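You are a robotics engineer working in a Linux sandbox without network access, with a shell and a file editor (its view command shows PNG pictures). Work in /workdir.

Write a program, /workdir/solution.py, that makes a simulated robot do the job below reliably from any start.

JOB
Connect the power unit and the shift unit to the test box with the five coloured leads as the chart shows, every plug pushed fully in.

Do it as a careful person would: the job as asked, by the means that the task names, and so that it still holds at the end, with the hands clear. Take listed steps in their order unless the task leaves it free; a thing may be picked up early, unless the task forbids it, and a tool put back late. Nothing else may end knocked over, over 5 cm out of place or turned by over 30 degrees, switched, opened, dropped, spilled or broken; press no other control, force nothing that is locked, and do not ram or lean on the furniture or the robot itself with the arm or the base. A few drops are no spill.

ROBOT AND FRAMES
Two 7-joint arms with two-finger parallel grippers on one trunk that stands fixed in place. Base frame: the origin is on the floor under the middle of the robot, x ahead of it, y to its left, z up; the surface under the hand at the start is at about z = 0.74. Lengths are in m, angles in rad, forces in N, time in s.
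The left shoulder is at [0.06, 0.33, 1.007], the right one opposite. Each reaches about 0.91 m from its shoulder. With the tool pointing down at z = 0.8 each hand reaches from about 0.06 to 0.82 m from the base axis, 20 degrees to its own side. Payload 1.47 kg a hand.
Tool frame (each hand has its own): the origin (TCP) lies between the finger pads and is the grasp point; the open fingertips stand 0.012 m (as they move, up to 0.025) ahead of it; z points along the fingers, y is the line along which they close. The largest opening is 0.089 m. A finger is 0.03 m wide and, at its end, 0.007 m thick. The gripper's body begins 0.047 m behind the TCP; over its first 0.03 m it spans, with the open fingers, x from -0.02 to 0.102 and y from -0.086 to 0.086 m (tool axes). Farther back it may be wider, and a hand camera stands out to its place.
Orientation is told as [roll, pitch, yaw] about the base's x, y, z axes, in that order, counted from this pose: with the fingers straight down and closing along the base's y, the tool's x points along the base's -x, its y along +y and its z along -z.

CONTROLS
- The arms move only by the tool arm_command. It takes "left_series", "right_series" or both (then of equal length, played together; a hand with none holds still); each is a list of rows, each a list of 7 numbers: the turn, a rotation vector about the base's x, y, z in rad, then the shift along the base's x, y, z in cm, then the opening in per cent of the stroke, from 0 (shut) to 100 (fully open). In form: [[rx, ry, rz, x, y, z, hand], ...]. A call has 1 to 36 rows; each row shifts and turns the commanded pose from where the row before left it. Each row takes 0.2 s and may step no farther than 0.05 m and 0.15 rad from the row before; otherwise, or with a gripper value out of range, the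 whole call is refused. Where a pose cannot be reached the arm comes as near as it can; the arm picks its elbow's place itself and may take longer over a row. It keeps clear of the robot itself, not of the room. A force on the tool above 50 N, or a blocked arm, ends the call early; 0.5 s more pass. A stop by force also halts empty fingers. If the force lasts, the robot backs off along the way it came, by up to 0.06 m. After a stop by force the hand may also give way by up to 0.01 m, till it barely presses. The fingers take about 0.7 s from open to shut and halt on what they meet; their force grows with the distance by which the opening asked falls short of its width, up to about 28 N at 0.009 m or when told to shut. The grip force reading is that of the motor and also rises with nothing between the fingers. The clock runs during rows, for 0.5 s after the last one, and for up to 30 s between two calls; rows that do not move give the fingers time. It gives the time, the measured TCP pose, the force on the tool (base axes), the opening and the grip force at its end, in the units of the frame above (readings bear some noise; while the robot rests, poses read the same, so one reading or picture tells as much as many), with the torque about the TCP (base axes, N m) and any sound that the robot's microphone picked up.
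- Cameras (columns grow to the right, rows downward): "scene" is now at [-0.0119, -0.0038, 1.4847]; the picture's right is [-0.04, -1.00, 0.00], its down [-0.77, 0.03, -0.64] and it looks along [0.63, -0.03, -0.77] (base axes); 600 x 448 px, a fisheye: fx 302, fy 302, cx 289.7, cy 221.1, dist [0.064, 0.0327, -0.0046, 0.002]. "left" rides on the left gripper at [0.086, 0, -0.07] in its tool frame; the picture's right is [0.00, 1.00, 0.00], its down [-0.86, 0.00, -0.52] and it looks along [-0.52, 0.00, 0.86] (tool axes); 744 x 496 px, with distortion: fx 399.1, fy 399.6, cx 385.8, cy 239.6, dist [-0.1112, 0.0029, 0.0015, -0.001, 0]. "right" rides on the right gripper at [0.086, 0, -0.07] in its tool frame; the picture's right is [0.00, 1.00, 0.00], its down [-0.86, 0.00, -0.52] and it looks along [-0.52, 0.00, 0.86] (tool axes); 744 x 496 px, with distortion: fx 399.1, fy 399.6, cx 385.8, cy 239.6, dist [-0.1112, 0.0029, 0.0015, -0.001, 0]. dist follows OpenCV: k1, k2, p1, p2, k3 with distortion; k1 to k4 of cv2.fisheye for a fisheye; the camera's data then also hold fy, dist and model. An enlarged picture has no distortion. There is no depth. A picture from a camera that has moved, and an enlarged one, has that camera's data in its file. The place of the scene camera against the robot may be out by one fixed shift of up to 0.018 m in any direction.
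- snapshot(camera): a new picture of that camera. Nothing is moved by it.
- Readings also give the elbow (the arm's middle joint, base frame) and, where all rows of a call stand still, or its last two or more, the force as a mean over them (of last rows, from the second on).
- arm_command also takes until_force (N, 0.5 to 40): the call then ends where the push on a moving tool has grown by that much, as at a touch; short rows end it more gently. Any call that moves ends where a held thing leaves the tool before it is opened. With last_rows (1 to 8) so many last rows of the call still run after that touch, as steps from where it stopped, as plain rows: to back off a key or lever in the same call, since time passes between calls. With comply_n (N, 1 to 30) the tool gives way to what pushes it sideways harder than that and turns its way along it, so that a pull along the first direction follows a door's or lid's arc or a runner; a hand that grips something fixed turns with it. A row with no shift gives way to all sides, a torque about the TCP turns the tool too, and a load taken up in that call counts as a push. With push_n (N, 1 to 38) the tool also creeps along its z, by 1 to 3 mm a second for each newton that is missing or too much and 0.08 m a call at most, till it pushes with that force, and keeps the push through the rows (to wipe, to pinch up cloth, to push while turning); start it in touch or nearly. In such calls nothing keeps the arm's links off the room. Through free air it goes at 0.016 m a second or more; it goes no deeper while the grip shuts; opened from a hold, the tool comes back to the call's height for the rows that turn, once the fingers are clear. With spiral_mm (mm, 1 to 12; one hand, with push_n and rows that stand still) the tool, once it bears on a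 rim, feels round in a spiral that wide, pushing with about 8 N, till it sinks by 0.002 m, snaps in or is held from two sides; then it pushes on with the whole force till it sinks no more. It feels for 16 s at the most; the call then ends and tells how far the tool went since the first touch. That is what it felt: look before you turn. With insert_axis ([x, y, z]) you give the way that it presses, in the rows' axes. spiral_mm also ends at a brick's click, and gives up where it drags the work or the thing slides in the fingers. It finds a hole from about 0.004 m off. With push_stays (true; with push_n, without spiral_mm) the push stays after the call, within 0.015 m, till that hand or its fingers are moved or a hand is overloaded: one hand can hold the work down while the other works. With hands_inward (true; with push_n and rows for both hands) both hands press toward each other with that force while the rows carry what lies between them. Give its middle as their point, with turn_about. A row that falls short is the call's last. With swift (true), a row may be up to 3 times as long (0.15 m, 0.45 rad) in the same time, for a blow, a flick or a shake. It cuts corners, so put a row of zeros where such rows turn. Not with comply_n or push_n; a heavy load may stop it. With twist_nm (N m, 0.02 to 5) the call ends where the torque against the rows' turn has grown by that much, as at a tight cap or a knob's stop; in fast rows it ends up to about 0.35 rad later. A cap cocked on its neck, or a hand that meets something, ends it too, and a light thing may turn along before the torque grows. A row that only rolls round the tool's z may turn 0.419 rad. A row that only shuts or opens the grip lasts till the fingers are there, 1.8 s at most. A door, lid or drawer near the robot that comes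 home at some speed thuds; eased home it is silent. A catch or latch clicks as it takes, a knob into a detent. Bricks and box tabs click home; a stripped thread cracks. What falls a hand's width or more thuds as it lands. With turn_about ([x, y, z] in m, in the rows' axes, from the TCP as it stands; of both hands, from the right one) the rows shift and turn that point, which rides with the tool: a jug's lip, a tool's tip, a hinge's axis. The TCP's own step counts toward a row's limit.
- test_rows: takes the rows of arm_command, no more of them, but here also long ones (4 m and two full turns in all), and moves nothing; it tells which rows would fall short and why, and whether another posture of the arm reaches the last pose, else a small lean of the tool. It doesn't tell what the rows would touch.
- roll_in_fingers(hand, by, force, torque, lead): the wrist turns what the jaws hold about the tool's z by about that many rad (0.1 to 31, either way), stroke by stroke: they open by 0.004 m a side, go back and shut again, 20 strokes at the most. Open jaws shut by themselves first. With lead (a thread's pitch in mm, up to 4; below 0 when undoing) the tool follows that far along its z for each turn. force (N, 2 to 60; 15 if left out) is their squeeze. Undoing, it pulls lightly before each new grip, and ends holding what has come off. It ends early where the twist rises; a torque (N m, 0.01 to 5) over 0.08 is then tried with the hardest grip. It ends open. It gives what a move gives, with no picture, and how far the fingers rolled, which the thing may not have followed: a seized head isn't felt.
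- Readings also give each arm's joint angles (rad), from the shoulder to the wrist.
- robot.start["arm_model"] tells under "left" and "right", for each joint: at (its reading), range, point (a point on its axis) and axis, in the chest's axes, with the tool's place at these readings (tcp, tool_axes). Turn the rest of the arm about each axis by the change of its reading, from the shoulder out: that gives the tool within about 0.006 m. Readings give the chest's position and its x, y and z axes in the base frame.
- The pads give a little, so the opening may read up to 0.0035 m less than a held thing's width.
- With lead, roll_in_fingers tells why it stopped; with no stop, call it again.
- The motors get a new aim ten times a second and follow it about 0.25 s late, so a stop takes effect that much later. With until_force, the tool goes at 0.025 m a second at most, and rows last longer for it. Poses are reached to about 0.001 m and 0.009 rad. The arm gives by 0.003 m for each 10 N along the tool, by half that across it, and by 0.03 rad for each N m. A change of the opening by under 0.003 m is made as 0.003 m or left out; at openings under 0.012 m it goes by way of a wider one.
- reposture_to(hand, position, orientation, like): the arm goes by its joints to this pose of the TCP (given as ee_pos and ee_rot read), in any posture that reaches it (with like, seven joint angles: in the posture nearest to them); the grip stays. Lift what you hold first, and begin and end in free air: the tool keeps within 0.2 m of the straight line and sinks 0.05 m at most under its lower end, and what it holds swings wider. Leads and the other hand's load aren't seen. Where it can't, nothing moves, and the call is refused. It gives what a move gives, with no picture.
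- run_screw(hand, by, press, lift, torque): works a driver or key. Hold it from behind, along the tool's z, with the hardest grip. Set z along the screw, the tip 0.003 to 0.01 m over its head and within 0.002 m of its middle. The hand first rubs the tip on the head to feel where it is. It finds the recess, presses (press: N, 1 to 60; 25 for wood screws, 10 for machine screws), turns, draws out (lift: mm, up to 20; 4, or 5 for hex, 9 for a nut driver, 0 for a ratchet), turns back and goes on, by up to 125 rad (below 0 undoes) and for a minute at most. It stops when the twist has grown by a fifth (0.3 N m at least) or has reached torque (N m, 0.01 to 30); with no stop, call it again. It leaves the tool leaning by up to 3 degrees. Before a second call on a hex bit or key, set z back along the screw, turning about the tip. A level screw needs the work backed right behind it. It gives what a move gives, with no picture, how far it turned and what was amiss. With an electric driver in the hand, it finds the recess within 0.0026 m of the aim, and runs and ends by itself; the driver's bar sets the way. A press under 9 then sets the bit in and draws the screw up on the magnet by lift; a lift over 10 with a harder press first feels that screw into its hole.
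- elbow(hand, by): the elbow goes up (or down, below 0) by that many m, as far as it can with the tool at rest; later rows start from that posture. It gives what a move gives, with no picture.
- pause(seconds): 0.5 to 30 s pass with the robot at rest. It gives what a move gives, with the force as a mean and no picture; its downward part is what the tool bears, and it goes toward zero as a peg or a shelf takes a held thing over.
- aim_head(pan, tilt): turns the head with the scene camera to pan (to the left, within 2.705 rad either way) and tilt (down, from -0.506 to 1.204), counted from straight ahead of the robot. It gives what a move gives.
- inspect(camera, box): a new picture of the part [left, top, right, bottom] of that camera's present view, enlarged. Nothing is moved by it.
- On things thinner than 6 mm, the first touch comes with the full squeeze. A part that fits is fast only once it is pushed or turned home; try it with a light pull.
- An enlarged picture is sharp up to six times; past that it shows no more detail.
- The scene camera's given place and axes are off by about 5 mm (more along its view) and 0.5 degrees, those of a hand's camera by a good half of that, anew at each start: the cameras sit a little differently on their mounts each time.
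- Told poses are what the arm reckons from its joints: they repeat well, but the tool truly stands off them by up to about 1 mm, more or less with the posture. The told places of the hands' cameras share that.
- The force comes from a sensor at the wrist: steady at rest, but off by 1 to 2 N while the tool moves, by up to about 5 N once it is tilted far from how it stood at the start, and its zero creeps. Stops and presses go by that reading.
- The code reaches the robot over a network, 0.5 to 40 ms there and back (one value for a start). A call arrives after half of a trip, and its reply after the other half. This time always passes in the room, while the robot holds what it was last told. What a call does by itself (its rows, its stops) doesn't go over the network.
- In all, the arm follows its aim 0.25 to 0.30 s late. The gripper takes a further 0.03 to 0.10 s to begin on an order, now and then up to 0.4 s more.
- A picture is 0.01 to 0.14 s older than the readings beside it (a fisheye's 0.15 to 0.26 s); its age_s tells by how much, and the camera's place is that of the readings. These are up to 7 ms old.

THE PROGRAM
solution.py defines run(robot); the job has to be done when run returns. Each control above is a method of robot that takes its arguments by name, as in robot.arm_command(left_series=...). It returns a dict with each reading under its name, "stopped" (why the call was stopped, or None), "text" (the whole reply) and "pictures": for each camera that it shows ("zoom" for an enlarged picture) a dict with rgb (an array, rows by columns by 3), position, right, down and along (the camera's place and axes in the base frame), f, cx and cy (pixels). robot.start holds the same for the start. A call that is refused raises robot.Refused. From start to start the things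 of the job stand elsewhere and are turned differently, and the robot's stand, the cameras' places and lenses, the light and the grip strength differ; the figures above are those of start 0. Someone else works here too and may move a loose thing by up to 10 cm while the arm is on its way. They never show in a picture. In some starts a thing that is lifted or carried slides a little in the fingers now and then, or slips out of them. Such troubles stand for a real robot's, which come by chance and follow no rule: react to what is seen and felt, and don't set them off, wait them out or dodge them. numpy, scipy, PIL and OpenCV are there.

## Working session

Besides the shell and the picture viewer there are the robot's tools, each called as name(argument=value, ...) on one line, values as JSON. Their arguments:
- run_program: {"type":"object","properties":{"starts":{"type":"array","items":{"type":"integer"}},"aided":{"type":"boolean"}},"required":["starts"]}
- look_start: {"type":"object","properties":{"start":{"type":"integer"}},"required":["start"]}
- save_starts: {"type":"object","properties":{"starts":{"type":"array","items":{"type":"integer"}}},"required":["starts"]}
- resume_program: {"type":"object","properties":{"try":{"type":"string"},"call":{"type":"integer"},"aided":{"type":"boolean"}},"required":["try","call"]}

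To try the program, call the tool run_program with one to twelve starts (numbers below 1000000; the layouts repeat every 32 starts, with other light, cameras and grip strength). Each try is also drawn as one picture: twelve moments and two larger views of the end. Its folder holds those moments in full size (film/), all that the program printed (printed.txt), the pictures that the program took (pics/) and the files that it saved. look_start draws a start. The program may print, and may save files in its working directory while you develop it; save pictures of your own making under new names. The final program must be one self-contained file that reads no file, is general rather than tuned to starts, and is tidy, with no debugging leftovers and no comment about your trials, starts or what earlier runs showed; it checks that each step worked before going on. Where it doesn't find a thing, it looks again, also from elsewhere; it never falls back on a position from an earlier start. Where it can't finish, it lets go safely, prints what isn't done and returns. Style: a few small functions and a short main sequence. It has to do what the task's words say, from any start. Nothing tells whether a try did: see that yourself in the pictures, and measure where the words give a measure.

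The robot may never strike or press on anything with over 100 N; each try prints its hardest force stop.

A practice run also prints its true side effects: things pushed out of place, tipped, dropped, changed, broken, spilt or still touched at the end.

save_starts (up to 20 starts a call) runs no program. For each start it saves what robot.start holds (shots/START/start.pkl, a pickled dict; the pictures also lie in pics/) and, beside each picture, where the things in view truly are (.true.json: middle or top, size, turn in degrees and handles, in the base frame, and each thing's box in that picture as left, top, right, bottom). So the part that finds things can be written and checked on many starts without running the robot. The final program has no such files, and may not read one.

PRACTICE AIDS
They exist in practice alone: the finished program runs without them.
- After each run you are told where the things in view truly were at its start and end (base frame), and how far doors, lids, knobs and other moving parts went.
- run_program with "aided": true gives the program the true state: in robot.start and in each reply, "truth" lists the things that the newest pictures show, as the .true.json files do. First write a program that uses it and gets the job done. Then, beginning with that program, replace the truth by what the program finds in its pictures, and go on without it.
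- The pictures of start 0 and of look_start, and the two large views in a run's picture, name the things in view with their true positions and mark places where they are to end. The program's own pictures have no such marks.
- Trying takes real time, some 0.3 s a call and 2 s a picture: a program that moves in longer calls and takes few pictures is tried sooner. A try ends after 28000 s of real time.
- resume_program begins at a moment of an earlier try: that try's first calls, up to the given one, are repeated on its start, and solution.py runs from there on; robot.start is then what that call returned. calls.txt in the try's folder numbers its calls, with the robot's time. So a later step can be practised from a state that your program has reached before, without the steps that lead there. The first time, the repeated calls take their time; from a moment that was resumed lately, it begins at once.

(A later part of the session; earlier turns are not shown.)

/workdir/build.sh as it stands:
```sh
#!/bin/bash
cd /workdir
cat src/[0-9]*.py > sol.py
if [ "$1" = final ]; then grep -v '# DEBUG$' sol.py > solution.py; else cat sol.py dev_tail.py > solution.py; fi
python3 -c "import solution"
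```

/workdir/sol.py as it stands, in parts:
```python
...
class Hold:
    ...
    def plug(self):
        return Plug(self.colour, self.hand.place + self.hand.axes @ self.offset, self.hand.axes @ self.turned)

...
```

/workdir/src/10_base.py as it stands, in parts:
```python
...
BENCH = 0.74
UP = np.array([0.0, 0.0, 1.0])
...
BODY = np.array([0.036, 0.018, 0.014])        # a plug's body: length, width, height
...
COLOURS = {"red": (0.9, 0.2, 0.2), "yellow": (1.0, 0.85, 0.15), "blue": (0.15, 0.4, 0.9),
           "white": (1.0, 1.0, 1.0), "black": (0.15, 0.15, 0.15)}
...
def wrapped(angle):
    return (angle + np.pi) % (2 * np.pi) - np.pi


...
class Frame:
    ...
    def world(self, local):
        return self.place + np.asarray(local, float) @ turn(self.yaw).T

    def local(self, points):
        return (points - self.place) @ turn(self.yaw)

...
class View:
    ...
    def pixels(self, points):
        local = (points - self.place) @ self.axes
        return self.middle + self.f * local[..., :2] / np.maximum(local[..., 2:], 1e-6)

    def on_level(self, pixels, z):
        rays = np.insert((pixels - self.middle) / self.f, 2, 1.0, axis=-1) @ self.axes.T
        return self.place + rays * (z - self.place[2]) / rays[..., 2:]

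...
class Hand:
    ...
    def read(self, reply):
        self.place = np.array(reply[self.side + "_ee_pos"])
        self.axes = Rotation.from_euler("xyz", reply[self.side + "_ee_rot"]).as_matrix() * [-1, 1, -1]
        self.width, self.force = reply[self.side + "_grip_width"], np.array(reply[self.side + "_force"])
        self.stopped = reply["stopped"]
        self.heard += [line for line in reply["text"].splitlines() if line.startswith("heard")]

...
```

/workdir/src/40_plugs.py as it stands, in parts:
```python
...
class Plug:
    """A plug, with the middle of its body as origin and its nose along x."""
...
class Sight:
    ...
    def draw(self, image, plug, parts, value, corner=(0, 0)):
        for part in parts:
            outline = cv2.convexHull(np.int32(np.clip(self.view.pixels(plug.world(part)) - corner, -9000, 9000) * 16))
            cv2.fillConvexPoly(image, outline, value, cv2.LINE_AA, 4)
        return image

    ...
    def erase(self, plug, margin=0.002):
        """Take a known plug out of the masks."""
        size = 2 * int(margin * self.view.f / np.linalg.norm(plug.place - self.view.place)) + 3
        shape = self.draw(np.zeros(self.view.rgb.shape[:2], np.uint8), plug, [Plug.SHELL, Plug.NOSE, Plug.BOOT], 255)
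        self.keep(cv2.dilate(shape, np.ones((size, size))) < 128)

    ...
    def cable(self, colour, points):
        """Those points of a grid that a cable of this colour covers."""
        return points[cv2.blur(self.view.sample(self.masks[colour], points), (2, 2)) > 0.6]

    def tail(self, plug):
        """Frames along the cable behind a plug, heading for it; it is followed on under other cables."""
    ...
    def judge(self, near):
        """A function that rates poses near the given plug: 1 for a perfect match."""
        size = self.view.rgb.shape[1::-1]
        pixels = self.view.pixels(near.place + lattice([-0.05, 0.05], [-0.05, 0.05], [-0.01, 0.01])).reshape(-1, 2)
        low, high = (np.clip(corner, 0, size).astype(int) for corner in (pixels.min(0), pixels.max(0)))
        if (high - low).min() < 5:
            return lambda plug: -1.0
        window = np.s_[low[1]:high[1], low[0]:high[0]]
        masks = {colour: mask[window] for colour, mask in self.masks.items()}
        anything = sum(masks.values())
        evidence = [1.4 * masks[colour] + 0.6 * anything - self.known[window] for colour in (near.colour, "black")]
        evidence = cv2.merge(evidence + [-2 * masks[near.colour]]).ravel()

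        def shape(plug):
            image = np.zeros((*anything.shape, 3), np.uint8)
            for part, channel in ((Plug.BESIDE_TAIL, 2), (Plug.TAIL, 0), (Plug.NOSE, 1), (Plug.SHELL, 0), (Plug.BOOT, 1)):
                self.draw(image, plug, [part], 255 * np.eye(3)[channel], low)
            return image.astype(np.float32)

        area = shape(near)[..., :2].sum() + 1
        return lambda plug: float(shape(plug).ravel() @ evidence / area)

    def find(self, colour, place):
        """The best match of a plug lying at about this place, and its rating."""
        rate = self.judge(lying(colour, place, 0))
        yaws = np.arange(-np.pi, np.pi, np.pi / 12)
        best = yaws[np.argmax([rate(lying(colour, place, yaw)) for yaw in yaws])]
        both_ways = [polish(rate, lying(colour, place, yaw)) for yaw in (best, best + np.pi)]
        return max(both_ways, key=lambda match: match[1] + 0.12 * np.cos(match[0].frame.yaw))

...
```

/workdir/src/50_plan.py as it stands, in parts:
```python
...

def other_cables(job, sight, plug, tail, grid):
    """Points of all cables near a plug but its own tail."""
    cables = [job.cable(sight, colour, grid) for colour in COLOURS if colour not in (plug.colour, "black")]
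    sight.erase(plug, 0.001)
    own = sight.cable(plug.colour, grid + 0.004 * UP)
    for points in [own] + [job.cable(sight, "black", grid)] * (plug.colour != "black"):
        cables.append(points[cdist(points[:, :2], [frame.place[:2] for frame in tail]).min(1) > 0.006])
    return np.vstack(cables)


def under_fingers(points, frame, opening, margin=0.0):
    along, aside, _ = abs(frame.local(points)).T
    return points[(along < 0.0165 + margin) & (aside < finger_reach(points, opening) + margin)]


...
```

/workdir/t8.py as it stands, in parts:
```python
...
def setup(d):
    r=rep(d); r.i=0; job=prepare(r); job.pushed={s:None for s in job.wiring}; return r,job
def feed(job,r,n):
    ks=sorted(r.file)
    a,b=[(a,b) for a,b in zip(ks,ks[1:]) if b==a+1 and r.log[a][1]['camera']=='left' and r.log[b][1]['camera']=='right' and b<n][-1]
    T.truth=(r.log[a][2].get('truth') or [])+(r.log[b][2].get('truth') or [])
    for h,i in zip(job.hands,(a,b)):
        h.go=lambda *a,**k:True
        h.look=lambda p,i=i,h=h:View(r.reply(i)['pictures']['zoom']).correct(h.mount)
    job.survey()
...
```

View /workdir/view/a.png

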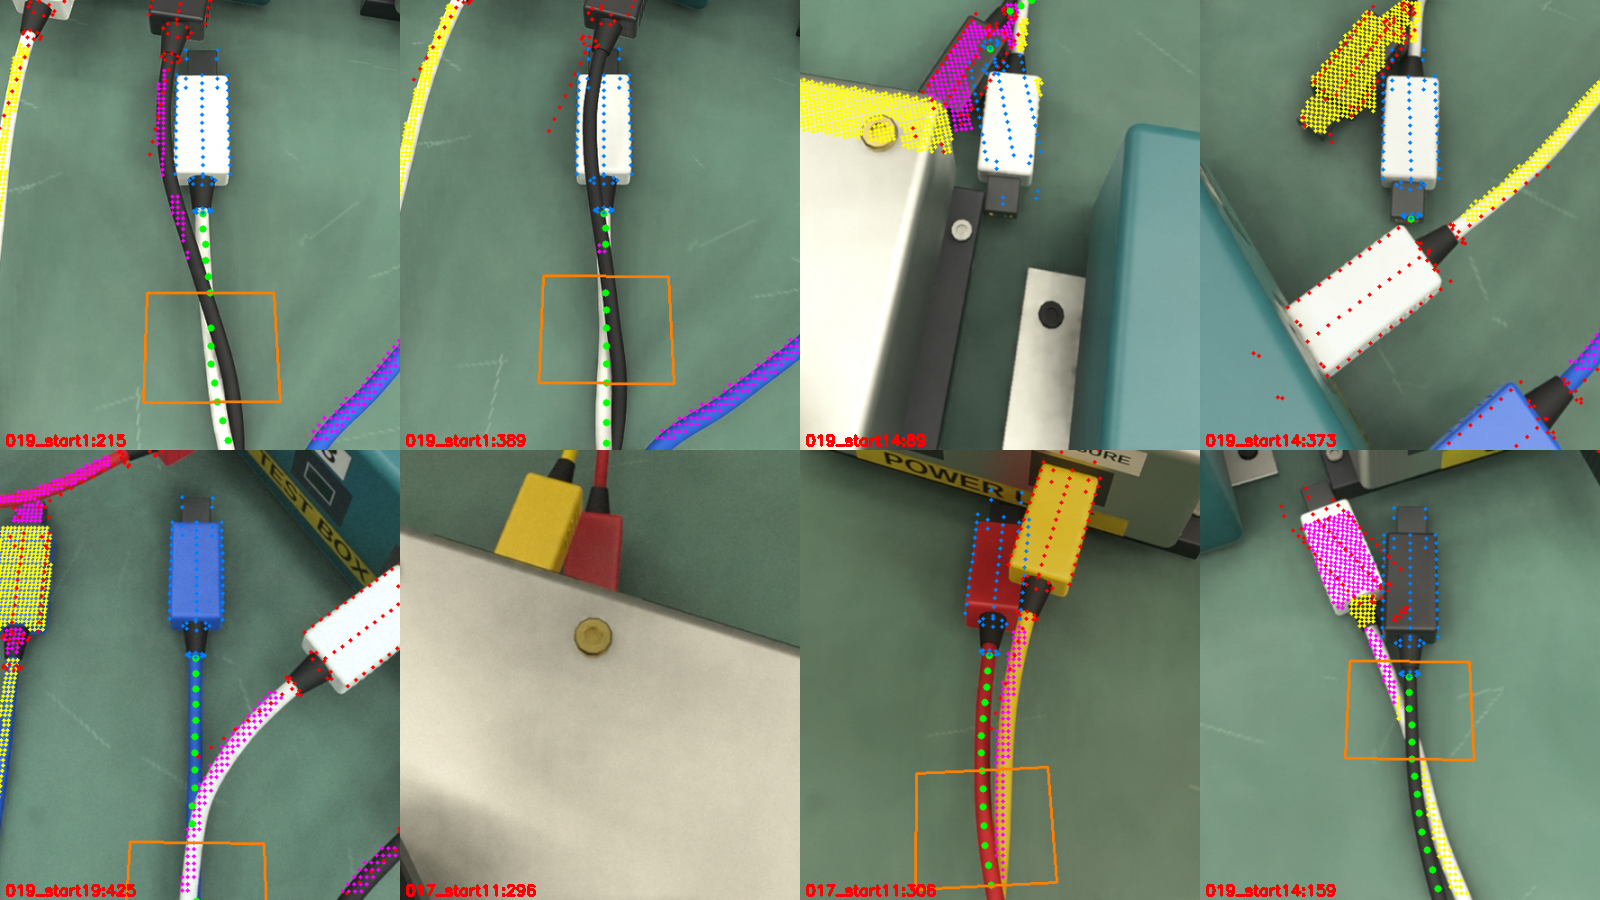

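```bash
cd /workdir && cat > t14.py <<'E'
# survey detections vs truth over many recorded surveys: margin between right and flipped hypotheses
from t8 import *
from multiprocessing import Pool
def one(d):
    r,job=setup(d); out=[]; txt=open('runs/%s/log.txt'%d).read(); seen=set()
    for n in [int(m) for m in re.findall(r'PLUG \w+ \w+ \[.*-> \S+ (\d+)',txt)]:
        ks=sorted(r.file)
        a,b=[(a,b) for a,b in zip(ks,ks[1:]) if b==a+1 and r.log[a][1]['camera']=='left' and r.log[b][1]['camera']=='right' and b<n][-1]
        truth=[t for t in r.log[a][2]['truth']+r.log[b][2]['truth'] if t['name'].endswith('plug')]
        key=tuple(sorted({(t['name'],round(t['centre'][0]*200),round(t['centre'][1]*200)) for t in truth}))
        if key in seen: continue
        seen.add(key)
        job.pushed={s:0 for s in job.wiring if any(np.linalg.norm(s.place-t['centre'])<0.02 for t in truth)}; job.filled=set()
        with contextlib.redirect_stdout(io.StringIO()): feed(job,r,n)
        loose={(t['name'].split()[0],*t['centre'],t['yaw']) for t in truth if t['centre'][2]<0.77}
        for c,x,y,z,yaw in loose:
            P=[p for p in job.loose if p.colour==c and np.linalg.norm(p.world([.006,0,0])[:2]-[x,y])<0.016]
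            if not P: out.append((d,n,c,'missed',job.panel.local(np.array([x,y,z]))[:2].round(3).tolist())); continue
            e=P[0].frame.local(np.array([x,y,z]))[:2]-[.006,0]; dy=np.degrees(wrapped(np.radians(yaw+90)-P[0].frame.yaw))
            if np.linalg.norm(e)>0.005 or 10<abs(dy)<170: out.append((d,n,c,(1000*e).round().tolist(),round(dy)))
            else: out.append(None)
    return out
if __name__=='__main__':
    R=sum(Pool(6).map(one,[d[5:] for d in sorted(glob.glob('runs/%s_*'%sys.argv[1])) if 'PLUG' in open(d+'/log.txt').read()]),[])
    print(len(R)); [print(*x) for x in R if x]
E
nproc; time python3 t14.py 019; python3 t14.py 017
```

```text
2
580
019_start14 89 white [1.0, 1.0] -19
019_start14 124 white [1.0, 0.0] -20
019_start14 145 white [1.0, 1.0] -19
019_start14 373 white [-10.0, -2.0] 178
019_start19 47 yellow [-11.0, -0.0] 179
019_start19 68 yellow [-11.0, -0.0] 179
019_start19 89 yellow [-11.0, -0.0] 179
019_start19 110 yellow [-11.0, 0.0] 179
019_start19 131 yellow [-11.0, -0.0] 179
019_start19 145 yellow [-10.0, -0.0] 179
019_start6 128 blue [-2.0, 1.0] 27
019_start6 144 blue [-2.0, 0.0] 19
476
017_start1 229 black [9.0, -1.0] 0
017_start1 250 black [10.0, -1.0] 0
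017_start1 271 black [11.0, -2.0] -1
017_start1 365 black [2.0, 2.0] -14
017_start1 402 white [-4.0, 3.0] 6
017_start1 450 white [6.0, 7.0] -23
017_start1 450 white [-4.0, -10.0] -14
017_start1 468 white [-5.0, -7.0] -152
017_start1 523 white [-10.0, 1.0] -178
017_start11 267 red missed [-0.02, 0.222]
017_start8 47 blue [2.0, 0.0] -90
017_start8 47 blue [-0.0, -0.0] 13
017_start8 68 blue [1.0, -0.0] -90
017_start8 68 blue [2.0, -1.0] -111
017_start8 89 blue [1.0, -0.0] -90
017_start8 89 blue [1.0, -1.0] -111
017_start8 132 blue [-12.0, 0.0] -6
017_start8 153 blue [-11.0, 0.0] -5
017_start8 174 blue [-11.0, 1.0] -5
017_start8 195 blue [-12.0, 1.0] -5
017_start8 216 blue [2.0, 2.0] 163
real	0m38.576s
user	1m9.815s
sys	0m4.385s
```

```bash
cd /workdir && python3 - <<'E'
def sub(path, old, new, count=1):
    s=open(path).read(); assert old in s,(path,old); open(path,'w').write(s.replace(old,new,count))
p='src/40_plugs.py'
s=open(p).read(); i=s.index('        anything = sum(masks.values())'); j=s.index('    def find(self')
s=s[:i]+'''        own, dark = (1.4 * masks[colour] + 0.6 * sum(masks.values()) for colour in (near.colour, "black"))
        known = self.known[window]
        evidence = cv2.merge([own - known, dark - known, own - 1 - 2 * ~known, -2 * masks[near.colour] - masks["black"]])
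        layers = (Plug.BESIDE_TAIL, 3), (Plug.TAIL, 2), (Plug.NOSE, 1), (Plug.SHELL, 0), (Plug.BOOT, 1)

        def shape(plug):
            image = np.zeros(evidence.shape, np.uint8)
            for part, channel in layers:
                self.draw(image, plug, [part], 255 * np.eye(4)[channel], low)
            return image.astype(np.float32)

        area = shape(near)[..., :3].sum() + 1
        return lambda plug: float(np.vdot(shape(plug), evidence) / area)

'''+s[j:]
s=s.replace('own - 1 - 2 * ~known, -2 * masks[near.colour] - masks["black"]])','own + 2 * known - 3, -1.5 * masks[near.colour]])')
s=s.replace('known = self.known[window]','known = np.float32(self.known[window])')
open(p,'w').write(s)
p='src/50_plan.py'
s=open(p).read(); i=s.index('def other_cables('); j=s.index('def under_fingers(')
s=s[:i]+'''def other_cables(job, sight, plug, tail, grid):
    """Points of all cables near a plug but its own tail."""
    others = [colour for colour in COLOURS if colour != plug.colour]
    seen = np.vstack([job.cable(sight, colour, grid) for colour in others])
    on_top = abs(plug.frame.local(sight.view.on_level(sight.view.pixels(seen), BENCH + BODY[2])))[:, :2] < [0.016, 0.007]
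    sight.erase(plug, 0.001)
    own = sight.cable(plug.colour, grid + 0.004 * UP)
    own = own[cdist(own[:, :2], [frame.place[:2] for frame in tail]).min(1) > 0.006]
    return np.vstack([own, seen[on_top.all(1)]] + [job.cable(sight, colour, grid) for colour in others])


'''+s[j:]
open(p,'w').write(s)
E
./build.sh; python3 t14.py 019 | tr '\n' ';'; python3 t14.py 017 | tr '\n' ';';  python3 t13.py 019_start1:215 019_start1:389 019_start1:47 019_start4:284 019_start2:189 019_start6:128 017_start11:306 019_start10:152
```

```text
580;019_start19 131 yellow [-0.0, 1.0] -21;019_start19 145 yellow [-0.0, 1.0] -21;019_start6 128 blue [-2.0, 1.0] 27;019_start6 144 blue [-2.0, 1.0] 20;476;017_start1 229 black [5.0, -0.0] 0;017_start1 250 black [8.0, -1.0] 0;017_start1 271 black [7.0, -1.0] 0;017_start1 365 black [2.0, 2.0] -14;017_start1 402 white [-4.0, 3.0] 6;017_start1 450 white missed [-0.116, -0.057];017_start1 468 white [-5.0, -7.0] -152;017_start11 267 red missed [-0.02, 0.222];017_start8 47 blue [-0.0, -0.0] 14;017_start8 47 blue [2.0, -0.0] -90;017_start8 68 blue [2.0, -1.0] -111;017_start8 68 blue [1.0, -0.0] -90;017_start8 89 blue [2.0, -1.0] -111;017_start8 89 blue [1.0, -0.0] -90;017_start8 174 blue [-11.0, 1.0] -5;017_start8 216 blue [2.0, 2.0] 163;
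```

View /workdir/view/a.png

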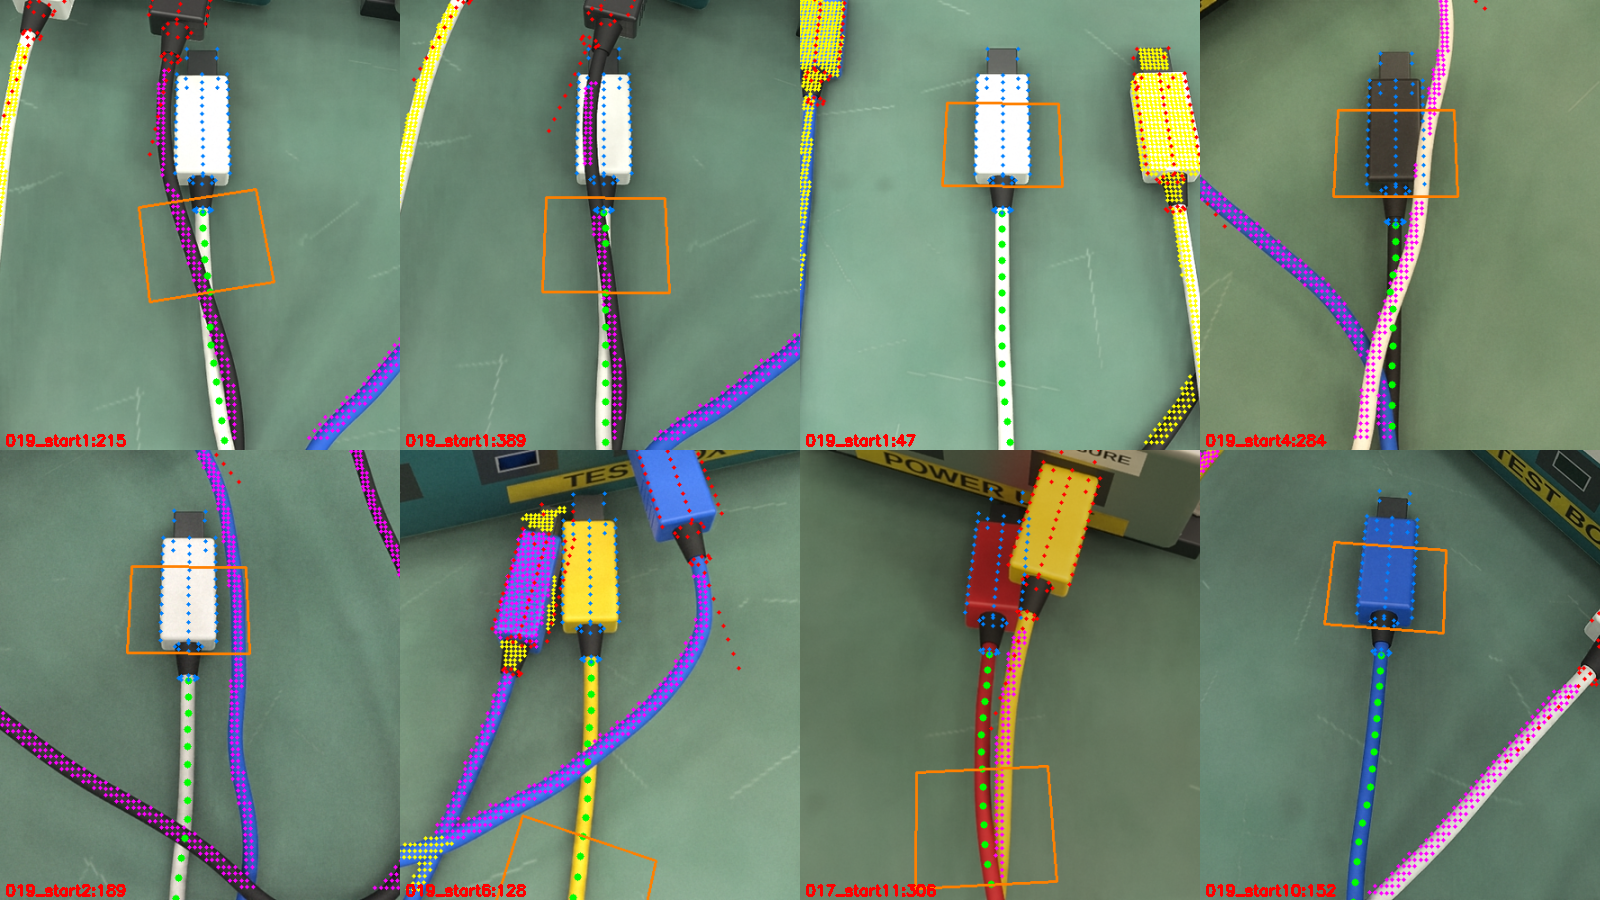

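run_program(starts=[1,19,14,12,4,15,16,17,18], aided=true)

```text
start 1: the program ran to its end; ended at 870 s after 586 calls; force stops 0; side effects: none; picture: runs/022_start1/film.png
truly, at the start (base frame, m): red lead middle [0.33, 0.372, 0.743]; red plug middle [0.442, 0.321, 0.747], turned -128.0 degrees; red plug middle [0.408, 0.276, 0.747], turned -128.0 degrees; yellow lead middle [0.296, 0.19, 0.743]; yellow plug middle [0.418, 0.177, 0.747], turned -109.0 degrees; yellow plug middle [0.399, 0.124, 0.747], turned -109.0 degrees; blue lead middle [0.282, 0.014, 0.743]; blue plug middle [0.406, 0.014, 0.747], turned -77.0 degrees; blue plug middle [0.393, 0.068, 0.747], turned -77.0 degrees; white lead middle [0.267, -0.114, 0.744]; white plug middle [0.39, -0.117, 0.748], turned -78.0 degrees; white plug middle [0.379, -0.062, 0.747], turned -80.0 degrees; black lead middle [0.304, -0.166, 0.744]; black plug middle [0.392, -0.252, 0.747], turned -120.0 degrees; black plug middle [0.422, -0.204, 0.747], turned -122.0 degrees
truly, at the end (base frame, m): red lead middle [0.359, 0.154, 0.763]; red plug middle [0.463, 0.263, 0.782], turned -90.0 degrees; red plug middle [0.463, 0.045, 0.782], turned -91.0 degrees; yellow lead middle [0.348, 0.148, 0.763]; yellow plug middle [0.463, 0.207, 0.782], turned -90.0 degrees; yellow plug middle [0.463, 0.09, 0.782], turned -90.0 degrees; blue lead middle [0.354, -0.109, 0.767]; blue plug middle [0.463, -0.195, 0.782], turned -90.0 degrees; blue plug middle [0.461, -0.001, 0.783], turned -86.0 degrees; white lead middle [0.397, -0.05, 0.773]; white plug middle [0.463, -0.062, 0.758], turned 67.0 degrees; white plug middle [0.501, -0.141, 0.757], turned 61.0 degrees; black lead middle [0.457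, -0.023, 0.8]; black plug middle [0.344, -0.029, 0.752], turned -102.0 degrees; black plug middle [0.456, -0.105, 0.751], turned -78.0 degrees
! filled 7 setbacks 30 proud 1

start 19: the program ran to its end; ended at 537 s after 293 calls; force stops 0; side effects: none; picture: runs/022_start19/film.png
truly, at the start (base frame, m): red lead middle [0.258, 0.302, 0.743]; red plug middle [0.38, 0.284, 0.747], turned -112.0 degrees; red plug middle [0.359, 0.232, 0.747], turned -112.0 degrees; yellow lead middle [0.331, 0.21, 0.743]; yellow plug middle [0.451, 0.224, 0.747], turned -123.0 degrees; yellow plug middle [0.421, 0.177, 0.747], turned -123.0 degrees; blue lead middle [0.311, -0.039, 0.744]; blue plug middle [0.427, 0.008, 0.747], turned -58.0 degrees; blue plug middle [0.39, 0.054, 0.747], turned -54.0 degrees; white lead middle [0.284, -0.071, 0.744]; white plug middle [0.396, -0.117, 0.747], turned -101.0 degrees; white plug middle [0.408, -0.064, 0.748], turned -98.0 degrees; black lead middle [0.248, -0.14, 0.743]; black plug middle [0.335, -0.227, 0.747], turned -122.0 degrees; black plug middle [0.365, -0.18, 0.747], turned -122.0 degrees
truly, at the end (base frame, m): red lead middle [0.358, 0.154, 0.766]; red plug middle [0.463, 0.263, 0.782], turned -90.0 degrees; red plug middle [0.463, 0.045, 0.782], turned -90.0 degrees; yellow lead middle [0.364, 0.118, 0.763]; yellow plug middle [0.463, 0.207, 0.782], turned -90.0 degrees; yellow plug middle [0.463, 0.09, 0.782], turned -90.0 degrees; blue lead middle [0.373, -0.1, 0.772]; blue plug middle [0.463, 0.0, 0.782], turned -90.0 degrees; blue plug middle [0.463, -0.195, 0.782], turned -90.0 degrees; white lead middle [0.365, -0.17, 0.767]; white plug middle [0.463, -0.295, 0.782], turned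 -91.0 degrees; white plug middle [0.463, -0.045, 0.782], turned -88.0 degrees; black lead middle [0.351, -0.169, 0.761]; black plug middle [0.463, -0.245, 0.782], turned -90.0 degrees; black plug middle [0.463, -0.09, 0.782], turned -89.0 degrees
! filled 10 setbacks 2 proud 0

start 14: the program ran to its end; ended at 1411 s after 768 calls; force stops 2, the hardest at 50 N; side effects: none; picture: runs/022_start14/film.png
truly, at the start (base frame, m): red lead middle [0.353, 0.184, 0.743]; red plug middle [0.468, 0.229, 0.747], turned -82.0 degrees; red plug middle [0.476, 0.173, 0.747], turned -82.0 degrees; yellow lead middle [0.377, 0.061, 0.743]; yellow plug middle [0.486, 0.115, 0.747], turned -74.0 degrees; yellow plug middle [0.501, 0.062, 0.747], turned -81.0 degrees; blue lead middle [0.383, -0.059, 0.743]; blue plug middle [0.507, -0.07, 0.747], turned -81.0 degrees; blue plug middle [0.496, -0.014, 0.747], turned -85.0 degrees; white lead middle [0.408, -0.2, 0.744]; white plug middle [0.538, -0.193, 0.747], turned -78.0 degrees; white plug middle [0.508, -0.142, 0.747], turned -79.0 degrees; black lead middle [0.395, -0.239, 0.744]; black plug middle [0.499, -0.31, 0.747], turned -110.0 degrees; black plug middle [0.515, -0.25, 0.747], turned -111.0 degrees
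truly, at the end (base frame, m): red lead middle [0.458, 0.104, 0.765]; red plug middle [0.563, 0.213, 0.782], turned -89.0 degrees; red plug middle [0.563, -0.005, 0.782], turned -90.0 degrees; yellow lead middle [0.448, 0.098, 0.762]; yellow plug middle [0.563, 0.157, 0.782], turned -90.0 degrees; yellow plug middle [0.563, 0.04, 0.782], turned -91.0 degrees; blue lead middle [0.453, -0.141, 0.793]; blue plug middle [0.561, -0.244, 0.783], turned -93.0 degrees; blue plug middle [0.561, -0.051, 0.783], turned -87.0 degrees; white lead middle [0.457, -0.146, 0.757]; white plug middle [0.423, -0.123, 0.751], turned 39.0 degrees; white plug middle [0.563, -0.095, 0.782], turned -90.0 degrees; black lead middle [0.451, -0.221, 0.762]; black plug middle [0.563, -0.294, 0.782], turned -90.0 degrees; black plug middle [0.563, -0.14, 0.782], turned -88.0 degrees
! filled 9 setbacks 30 proud 2

start 12: the program ran to its end; ended at 429 s after 250 calls; force stops 0; side effects: none; picture: runs/022_start12/film.png
truly, at the start (base frame, m): red lead middle [0.332, 0.271, 0.743]; red plug middle [0.436, 0.336, 0.747], turned -71.0 degrees; red plug middle [0.454, 0.283, 0.747], turned -71.0 degrees; yellow lead middle [0.348, 0.111, 0.743]; yellow plug middle [0.447, 0.185, 0.747], turned -67.0 degrees; yellow plug middle [0.468, 0.133, 0.747], turned -67.0 degrees; blue lead middle [0.312, 0.056, 0.745]; blue plug middle [0.434, 0.019, 0.747], turned -94.0 degrees; blue plug middle [0.428, 0.081, 0.747], turned -96.0 degrees; white lead middle [0.341, -0.105, 0.743]; white plug middle [0.464, -0.116, 0.747], turned -82.0 degrees; white plug middle [0.455, -0.06, 0.747], turned -82.0 degrees; black lead middle [0.359, -0.23, 0.743]; black plug middle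 [0.482, -0.222, 0.747], turned -73.0 degrees; black plug middle [0.466, -0.168, 0.747], turned -73.0 degrees
truly, at the end (base frame, m): red lead middle [0.409, 0.204, 0.763]; red plug middle [0.513, 0.313, 0.782], turned -90.0 degrees; red plug middle [0.513, 0.095, 0.782], turned -91.0 degrees; yellow lead middle [0.398, 0.199, 0.763]; yellow plug middle [0.513, 0.257, 0.782], turned -90.0 degrees; yellow plug middle [0.513, 0.14, 0.782], turned -90.0 degrees; blue lead middle [0.404, -0.048, 0.767]; blue plug middle [0.513, -0.145, 0.782], turned -90.0 degrees; blue plug middle [0.513, 0.05, 0.782], turned -90.0 degrees; white lead middle [0.415, -0.12, 0.768]; white plug middle [0.513, -0.245, 0.782], turned -90.0 degrees; white plug middle [0.513, 0.005, 0.782], turned -89.0 degrees; black lead middle [0.4, -0.118, 0.763]; black plug middle [0.513, -0.195, 0.782], turned -91.0 degrees; black plug middle [0.513, -0.04, 0.782], turned -89.0 degrees
! filled 10 setbacks 0 proud 0

start 4: the program ran to its end; ended at 522 s after 298 calls; force stops 0; side effects: none; picture: runs/022_start4/film.png
truly, at the start (base frame, m): red lead middle [0.334, 0.382, 0.743]; red plug middle [0.456, 0.366, 0.747], turned -110.0 degrees; red plug middle [0.437, 0.313, 0.747], turned -110.0 degrees; yellow lead middle [0.3, 0.237, 0.743]; yellow plug middle [0.421, 0.216, 0.747], turned -113.0 degrees; yellow plug middle [0.399, 0.165, 0.747], turned -113.0 degrees; blue lead middle [0.273, 0.087, 0.743]; blue plug middle [0.368, 0.009, 0.747], turned -116.0 degrees; blue plug middle [0.393, 0.059, 0.747], turned -116.0 degrees; white lead middle [0.295, -0.064, 0.743]; white plug middle [0.413, -0.1, 0.747], turned -94.0 degrees; white plug middle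 [0.416, -0.045, 0.747], turned -94.0 degrees; black lead middle [0.335, -0.158, 0.743]; black plug middle [0.437, -0.227, 0.747], turned -111.0 degrees; black plug middle [0.457, -0.175, 0.747], turned -111.0 degrees
truly, at the end (base frame, m): red lead middle [0.357, 0.205, 0.767]; red plug middle [0.463, 0.313, 0.782], turned -90.0 degrees; red plug middle [0.463, 0.096, 0.782], turned -91.0 degrees; yellow lead middle [0.348, 0.2, 0.762]; yellow plug middle [0.463, 0.257, 0.782], turned -90.0 degrees; yellow plug middle [0.463, 0.14, 0.782], turned -90.0 degrees; blue lead middle [0.354, -0.048, 0.767]; blue plug middle [0.463, -0.145, 0.782], turned -90.0 degrees; blue plug middle [0.463, 0.05, 0.782], turned -90.0 degrees; white lead middle [0.365, -0.12, 0.766]; white plug middle [0.463, -0.245, 0.782], turned -90.0 degrees; white plug middle [0.463, 0.005, 0.782], turned -89.0 degrees; black lead middle [0.35, -0.118, 0.762]; black plug middle [0.463, -0.195, 0.782], turned -90.0 degrees; black plug middle [0.463, -0.04, 0.782], turned -89.0 degrees
! filled 10 setbacks 3 proud 0

start 15: the program ran to its end; ended at 555 s after 329 calls; force stops 0; side effects: none; picture: runs/022_start15/film.png
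truly, at the start (base frame, m): red lead middle [0.246, 0.304, 0.743]; red plug middle [0.367, 0.282, 0.747], turned -113.0 degrees; red plug middle [0.345, 0.231, 0.747], turned -113.0 degrees; yellow lead middle [0.28, 0.11, 0.743]; yellow plug middle [0.398, 0.145, 0.747], turned -87.0 degrees; yellow plug middle [0.401, 0.089, 0.747], turned -87.0 degrees; blue lead middle [0.29, -0.064, 0.743]; blue plug middle [0.413, -0.051, 0.747], turned -71.0 degrees; blue plug middle [0.394, 0.002, 0.747], turned -71.0 degrees; white lead middle [0.277, -0.192, 0.744]; white plug middle [0.395, -0.155, 0.747], turned -59.0 degrees; white plug middle [0.366, -0.107, 0.747], turned -60.0 degrees; black lead middle [0.243, -0.233, 0.743]; black plug middle [0.359, -0.275, 0.747], turned -96.0 degrees; black plug middle [0.365, -0.216, 0.747], turned -96.0 degrees
truly, at the end (base frame, m): red lead middle [0.357, 0.155, 0.768]; red plug middle [0.463, 0.263, 0.782], turned -89.0 degrees; red plug middle [0.463, 0.045, 0.782], turned -91.0 degrees; yellow lead middle [0.348, 0.148, 0.762]; yellow plug middle [0.463, 0.207, 0.782], turned -90.0 degrees; yellow plug middle [0.463, 0.09, 0.782], turned -91.0 degrees; blue lead middle [0.354, -0.098, 0.765]; blue plug middle [0.463, -0.195, 0.782], turned -90.0 degrees; blue plug middle [0.463, 0.0, 0.782], turned -89.0 degrees; white lead middle [0.364, -0.171, 0.77]; white plug middle [0.463, -0.295, 0.782], turned -90.0 degrees; white plug middle [0.463, -0.045, 0.782], turned -89.0 degrees; black lead middle [0.35, -0.168, 0.762]; black plug middle [0.463, -0.245, 0.782], turned -91.0 degrees; black plug middle [0.463, -0.09, 0.782], turned -90.0 degrees
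! filled 10 setbacks 4 proud 0

start 16: the program ran to its end; ended at 961 s after 666 calls; force stops 0; side effects: none; picture: runs/022_start16/film.png
truly, at the start (base frame, m): red lead middle [0.332, 0.187, 0.743]; red plug middle [0.455, 0.174, 0.747], turned -109.0 degrees; red plug middle [0.436, 0.121, 0.747], turned -109.0 degrees; yellow lead middle [0.293, 0.021, 0.743]; yellow plug middle [0.412, 0.049, 0.747], turned -90.0 degrees; yellow plug middle [0.412, -0.007, 0.747], turned -90.0 degrees; blue lead middle [0.261, -0.109, 0.743]; blue plug middle [0.375, -0.154, 0.747], turned -99.0 degrees; blue plug middle [0.383, -0.099, 0.747], turned -99.0 degrees; white lead middle [0.304, -0.218, 0.743]; white plug middle [0.423, -0.248, 0.747], turned -91.0 degrees; white plug middle [0.424, -0.192, 0.747], turned -91.0 degrees; black lead middle [0.328, -0.431, 0.743]; black plug middle [0.442, -0.386, 0.747], turned -55.0 degrees; black plug middle [0.411, -0.34, 0.747], turned -55.0 degrees
truly, at the end (base frame, m): red lead middle [0.358, 0.055, 0.768]; red plug middle [0.463, 0.163, 0.782], turned -89.0 degrees; red plug middle [0.463, -0.055, 0.782], turned -91.0 degrees; yellow lead middle [0.348, 0.047, 0.762]; yellow plug middle [0.463, 0.107, 0.782], turned -90.0 degrees; yellow plug middle [0.463, -0.01, 0.782], turned -90.0 degrees; blue lead middle [0.334, -0.098, 0.754]; blue plug middle [0.426, -0.171, 0.747], turned -112.0 degrees; blue plug middle [0.463, -0.1, 0.782], turned -90.0 degrees; white lead middle [0.365, -0.27, 0.767]; white plug middle [0.463, -0.395, 0.782], turned -91.0 degrees; white plug middle [0.463, -0.145, 0.782], turned -89.0 degrees; black lead middle [0.35, -0.268, 0.763]; black plug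 middle [0.463, -0.345, 0.782], turned -90.0 degrees; black plug middle [0.463, -0.19, 0.782], turned -90.0 degrees
! filled 9 setbacks 31 proud 0

start 17: the program ran to its end; ended at 482 s after 275 calls; force stops 0; side effects: none; picture: runs/022_start17/film.png
truly, at the start (base frame, m): red lead middle [0.375, 0.171, 0.743]; red plug middle [0.481, 0.234, 0.747], turned -72.0 degrees; red plug middle [0.497, 0.18, 0.747], turned -72.0 degrees; yellow lead middle [0.341, 0.045, 0.743]; yellow plug middle [0.461, 0.072, 0.747], turned -91.0 degrees; yellow plug middle [0.46, 0.016, 0.747], turned -91.0 degrees; blue lead middle [0.323, -0.061, 0.744]; blue plug middle [0.444, -0.08, 0.748], turned -85.0 degrees; blue plug middle [0.442, -0.024, 0.747], turned -86.0 degrees; white lead middle [0.357, -0.111, 0.744]; white plug middle [0.434, -0.205, 0.747], turned -126.0 degrees; white plug middle [0.47, -0.161, 0.747], turned -128.0 degrees; black lead middle [0.382, -0.289, 0.743]; black plug middle [0.497, -0.333, 0.747], turned -98.0 degrees; black plug middle [0.504, -0.278, 0.747], turned -98.0 degrees
truly, at the end (base frame, m): red lead middle [0.408, 0.105, 0.768]; red plug middle [0.513, 0.213, 0.782], turned -90.0 degrees; red plug middle [0.513, -0.005, 0.782], turned -91.0 degrees; yellow lead middle [0.398, 0.097, 0.762]; yellow plug middle [0.513, 0.157, 0.782], turned -90.0 degrees; yellow plug middle [0.513, 0.04, 0.782], turned -90.0 degrees; blue lead middle [0.414, -0.173, 0.765]; blue plug middle [0.513, -0.245, 0.782], turned -90.0 degrees; blue plug middle [0.513, -0.05, 0.782], turned -89.0 degrees; white lead middle [0.416, -0.214, 0.768]; white plug middle [0.513, -0.344, 0.782], turned -91.0 degrees; white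 plug middle [0.513, -0.095, 0.782], turned -90.0 degrees; black lead middle [0.4, -0.218, 0.763]; black plug middle [0.513, -0.295, 0.782], turned -90.0 degrees; black plug middle [0.513, -0.14, 0.782], turned -89.0 degrees
! filled 10 setbacks 1 proud 0

start 18: the program ran to its end; ended at 525 s after 290 calls; force stops 0; side effects: none; picture: runs/022_start18/film.png
truly, at the start (base frame, m): red lead middle [0.315, 0.358, 0.743]; red plug middle [0.432, 0.393, 0.747], turned -86.0 degrees; red plug middle [0.436, 0.337, 0.747], turned -86.0 degrees; yellow lead middle [0.303, 0.163, 0.744]; yellow plug middle [0.417, 0.234, 0.747], turned -69.0 degrees; yellow plug middle [0.41, 0.174, 0.747], turned -61.0 degrees; blue lead middle [0.345, 0.1, 0.745]; blue plug middle [0.474, 0.077, 0.747], turned -89.0 degrees; blue plug middle [0.455, 0.131, 0.747], turned -93.0 degrees; white lead middle [0.348, 0.027, 0.745]; white plug middle [0.43, -0.065, 0.747], turned -127.0 degrees; white plug middle [0.462, -0.021, 0.747], turned -124.0 degrees; black lead middle [0.343, -0.161, 0.743]; black plug middle [0.455, -0.212, 0.747], turned -101.0 degrees; black plug middle [0.466, -0.157, 0.747], turned -101.0 degrees
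truly, at the end (base frame, m): red lead middle [0.409, 0.254, 0.763]; red plug middle [0.513, 0.363, 0.782], turned -90.0 degrees; red plug middle [0.513, 0.145, 0.782], turned -91.0 degrees; yellow lead middle [0.398, 0.248, 0.762]; yellow plug middle [0.513, 0.307, 0.782], turned -89.0 degrees; yellow plug middle [0.513, 0.19, 0.782], turned -90.0 degrees; blue lead middle [0.414, -0.023, 0.765]; blue plug middle [0.513, -0.095, 0.782], turned -90.0 degrees; blue plug middle [0.513, 0.1, 0.782], turned -89.0 degrees; white lead middle [0.416, -0.064, 0.768]; white plug middle [0.513, -0.194, 0.782], turned -91.0 degrees; white plug middle [0.513, 0.055, 0.782], turned -90.0 degrees; black lead middle [0.4, -0.068, 0.762]; black plug middle [0.513, -0.145, 0.782], turned -90.0 degrees; black plug middle [0.513, 0.01, 0.782], turned -89.0 degrees
! filled 10 setbacks 2 proud 0
```

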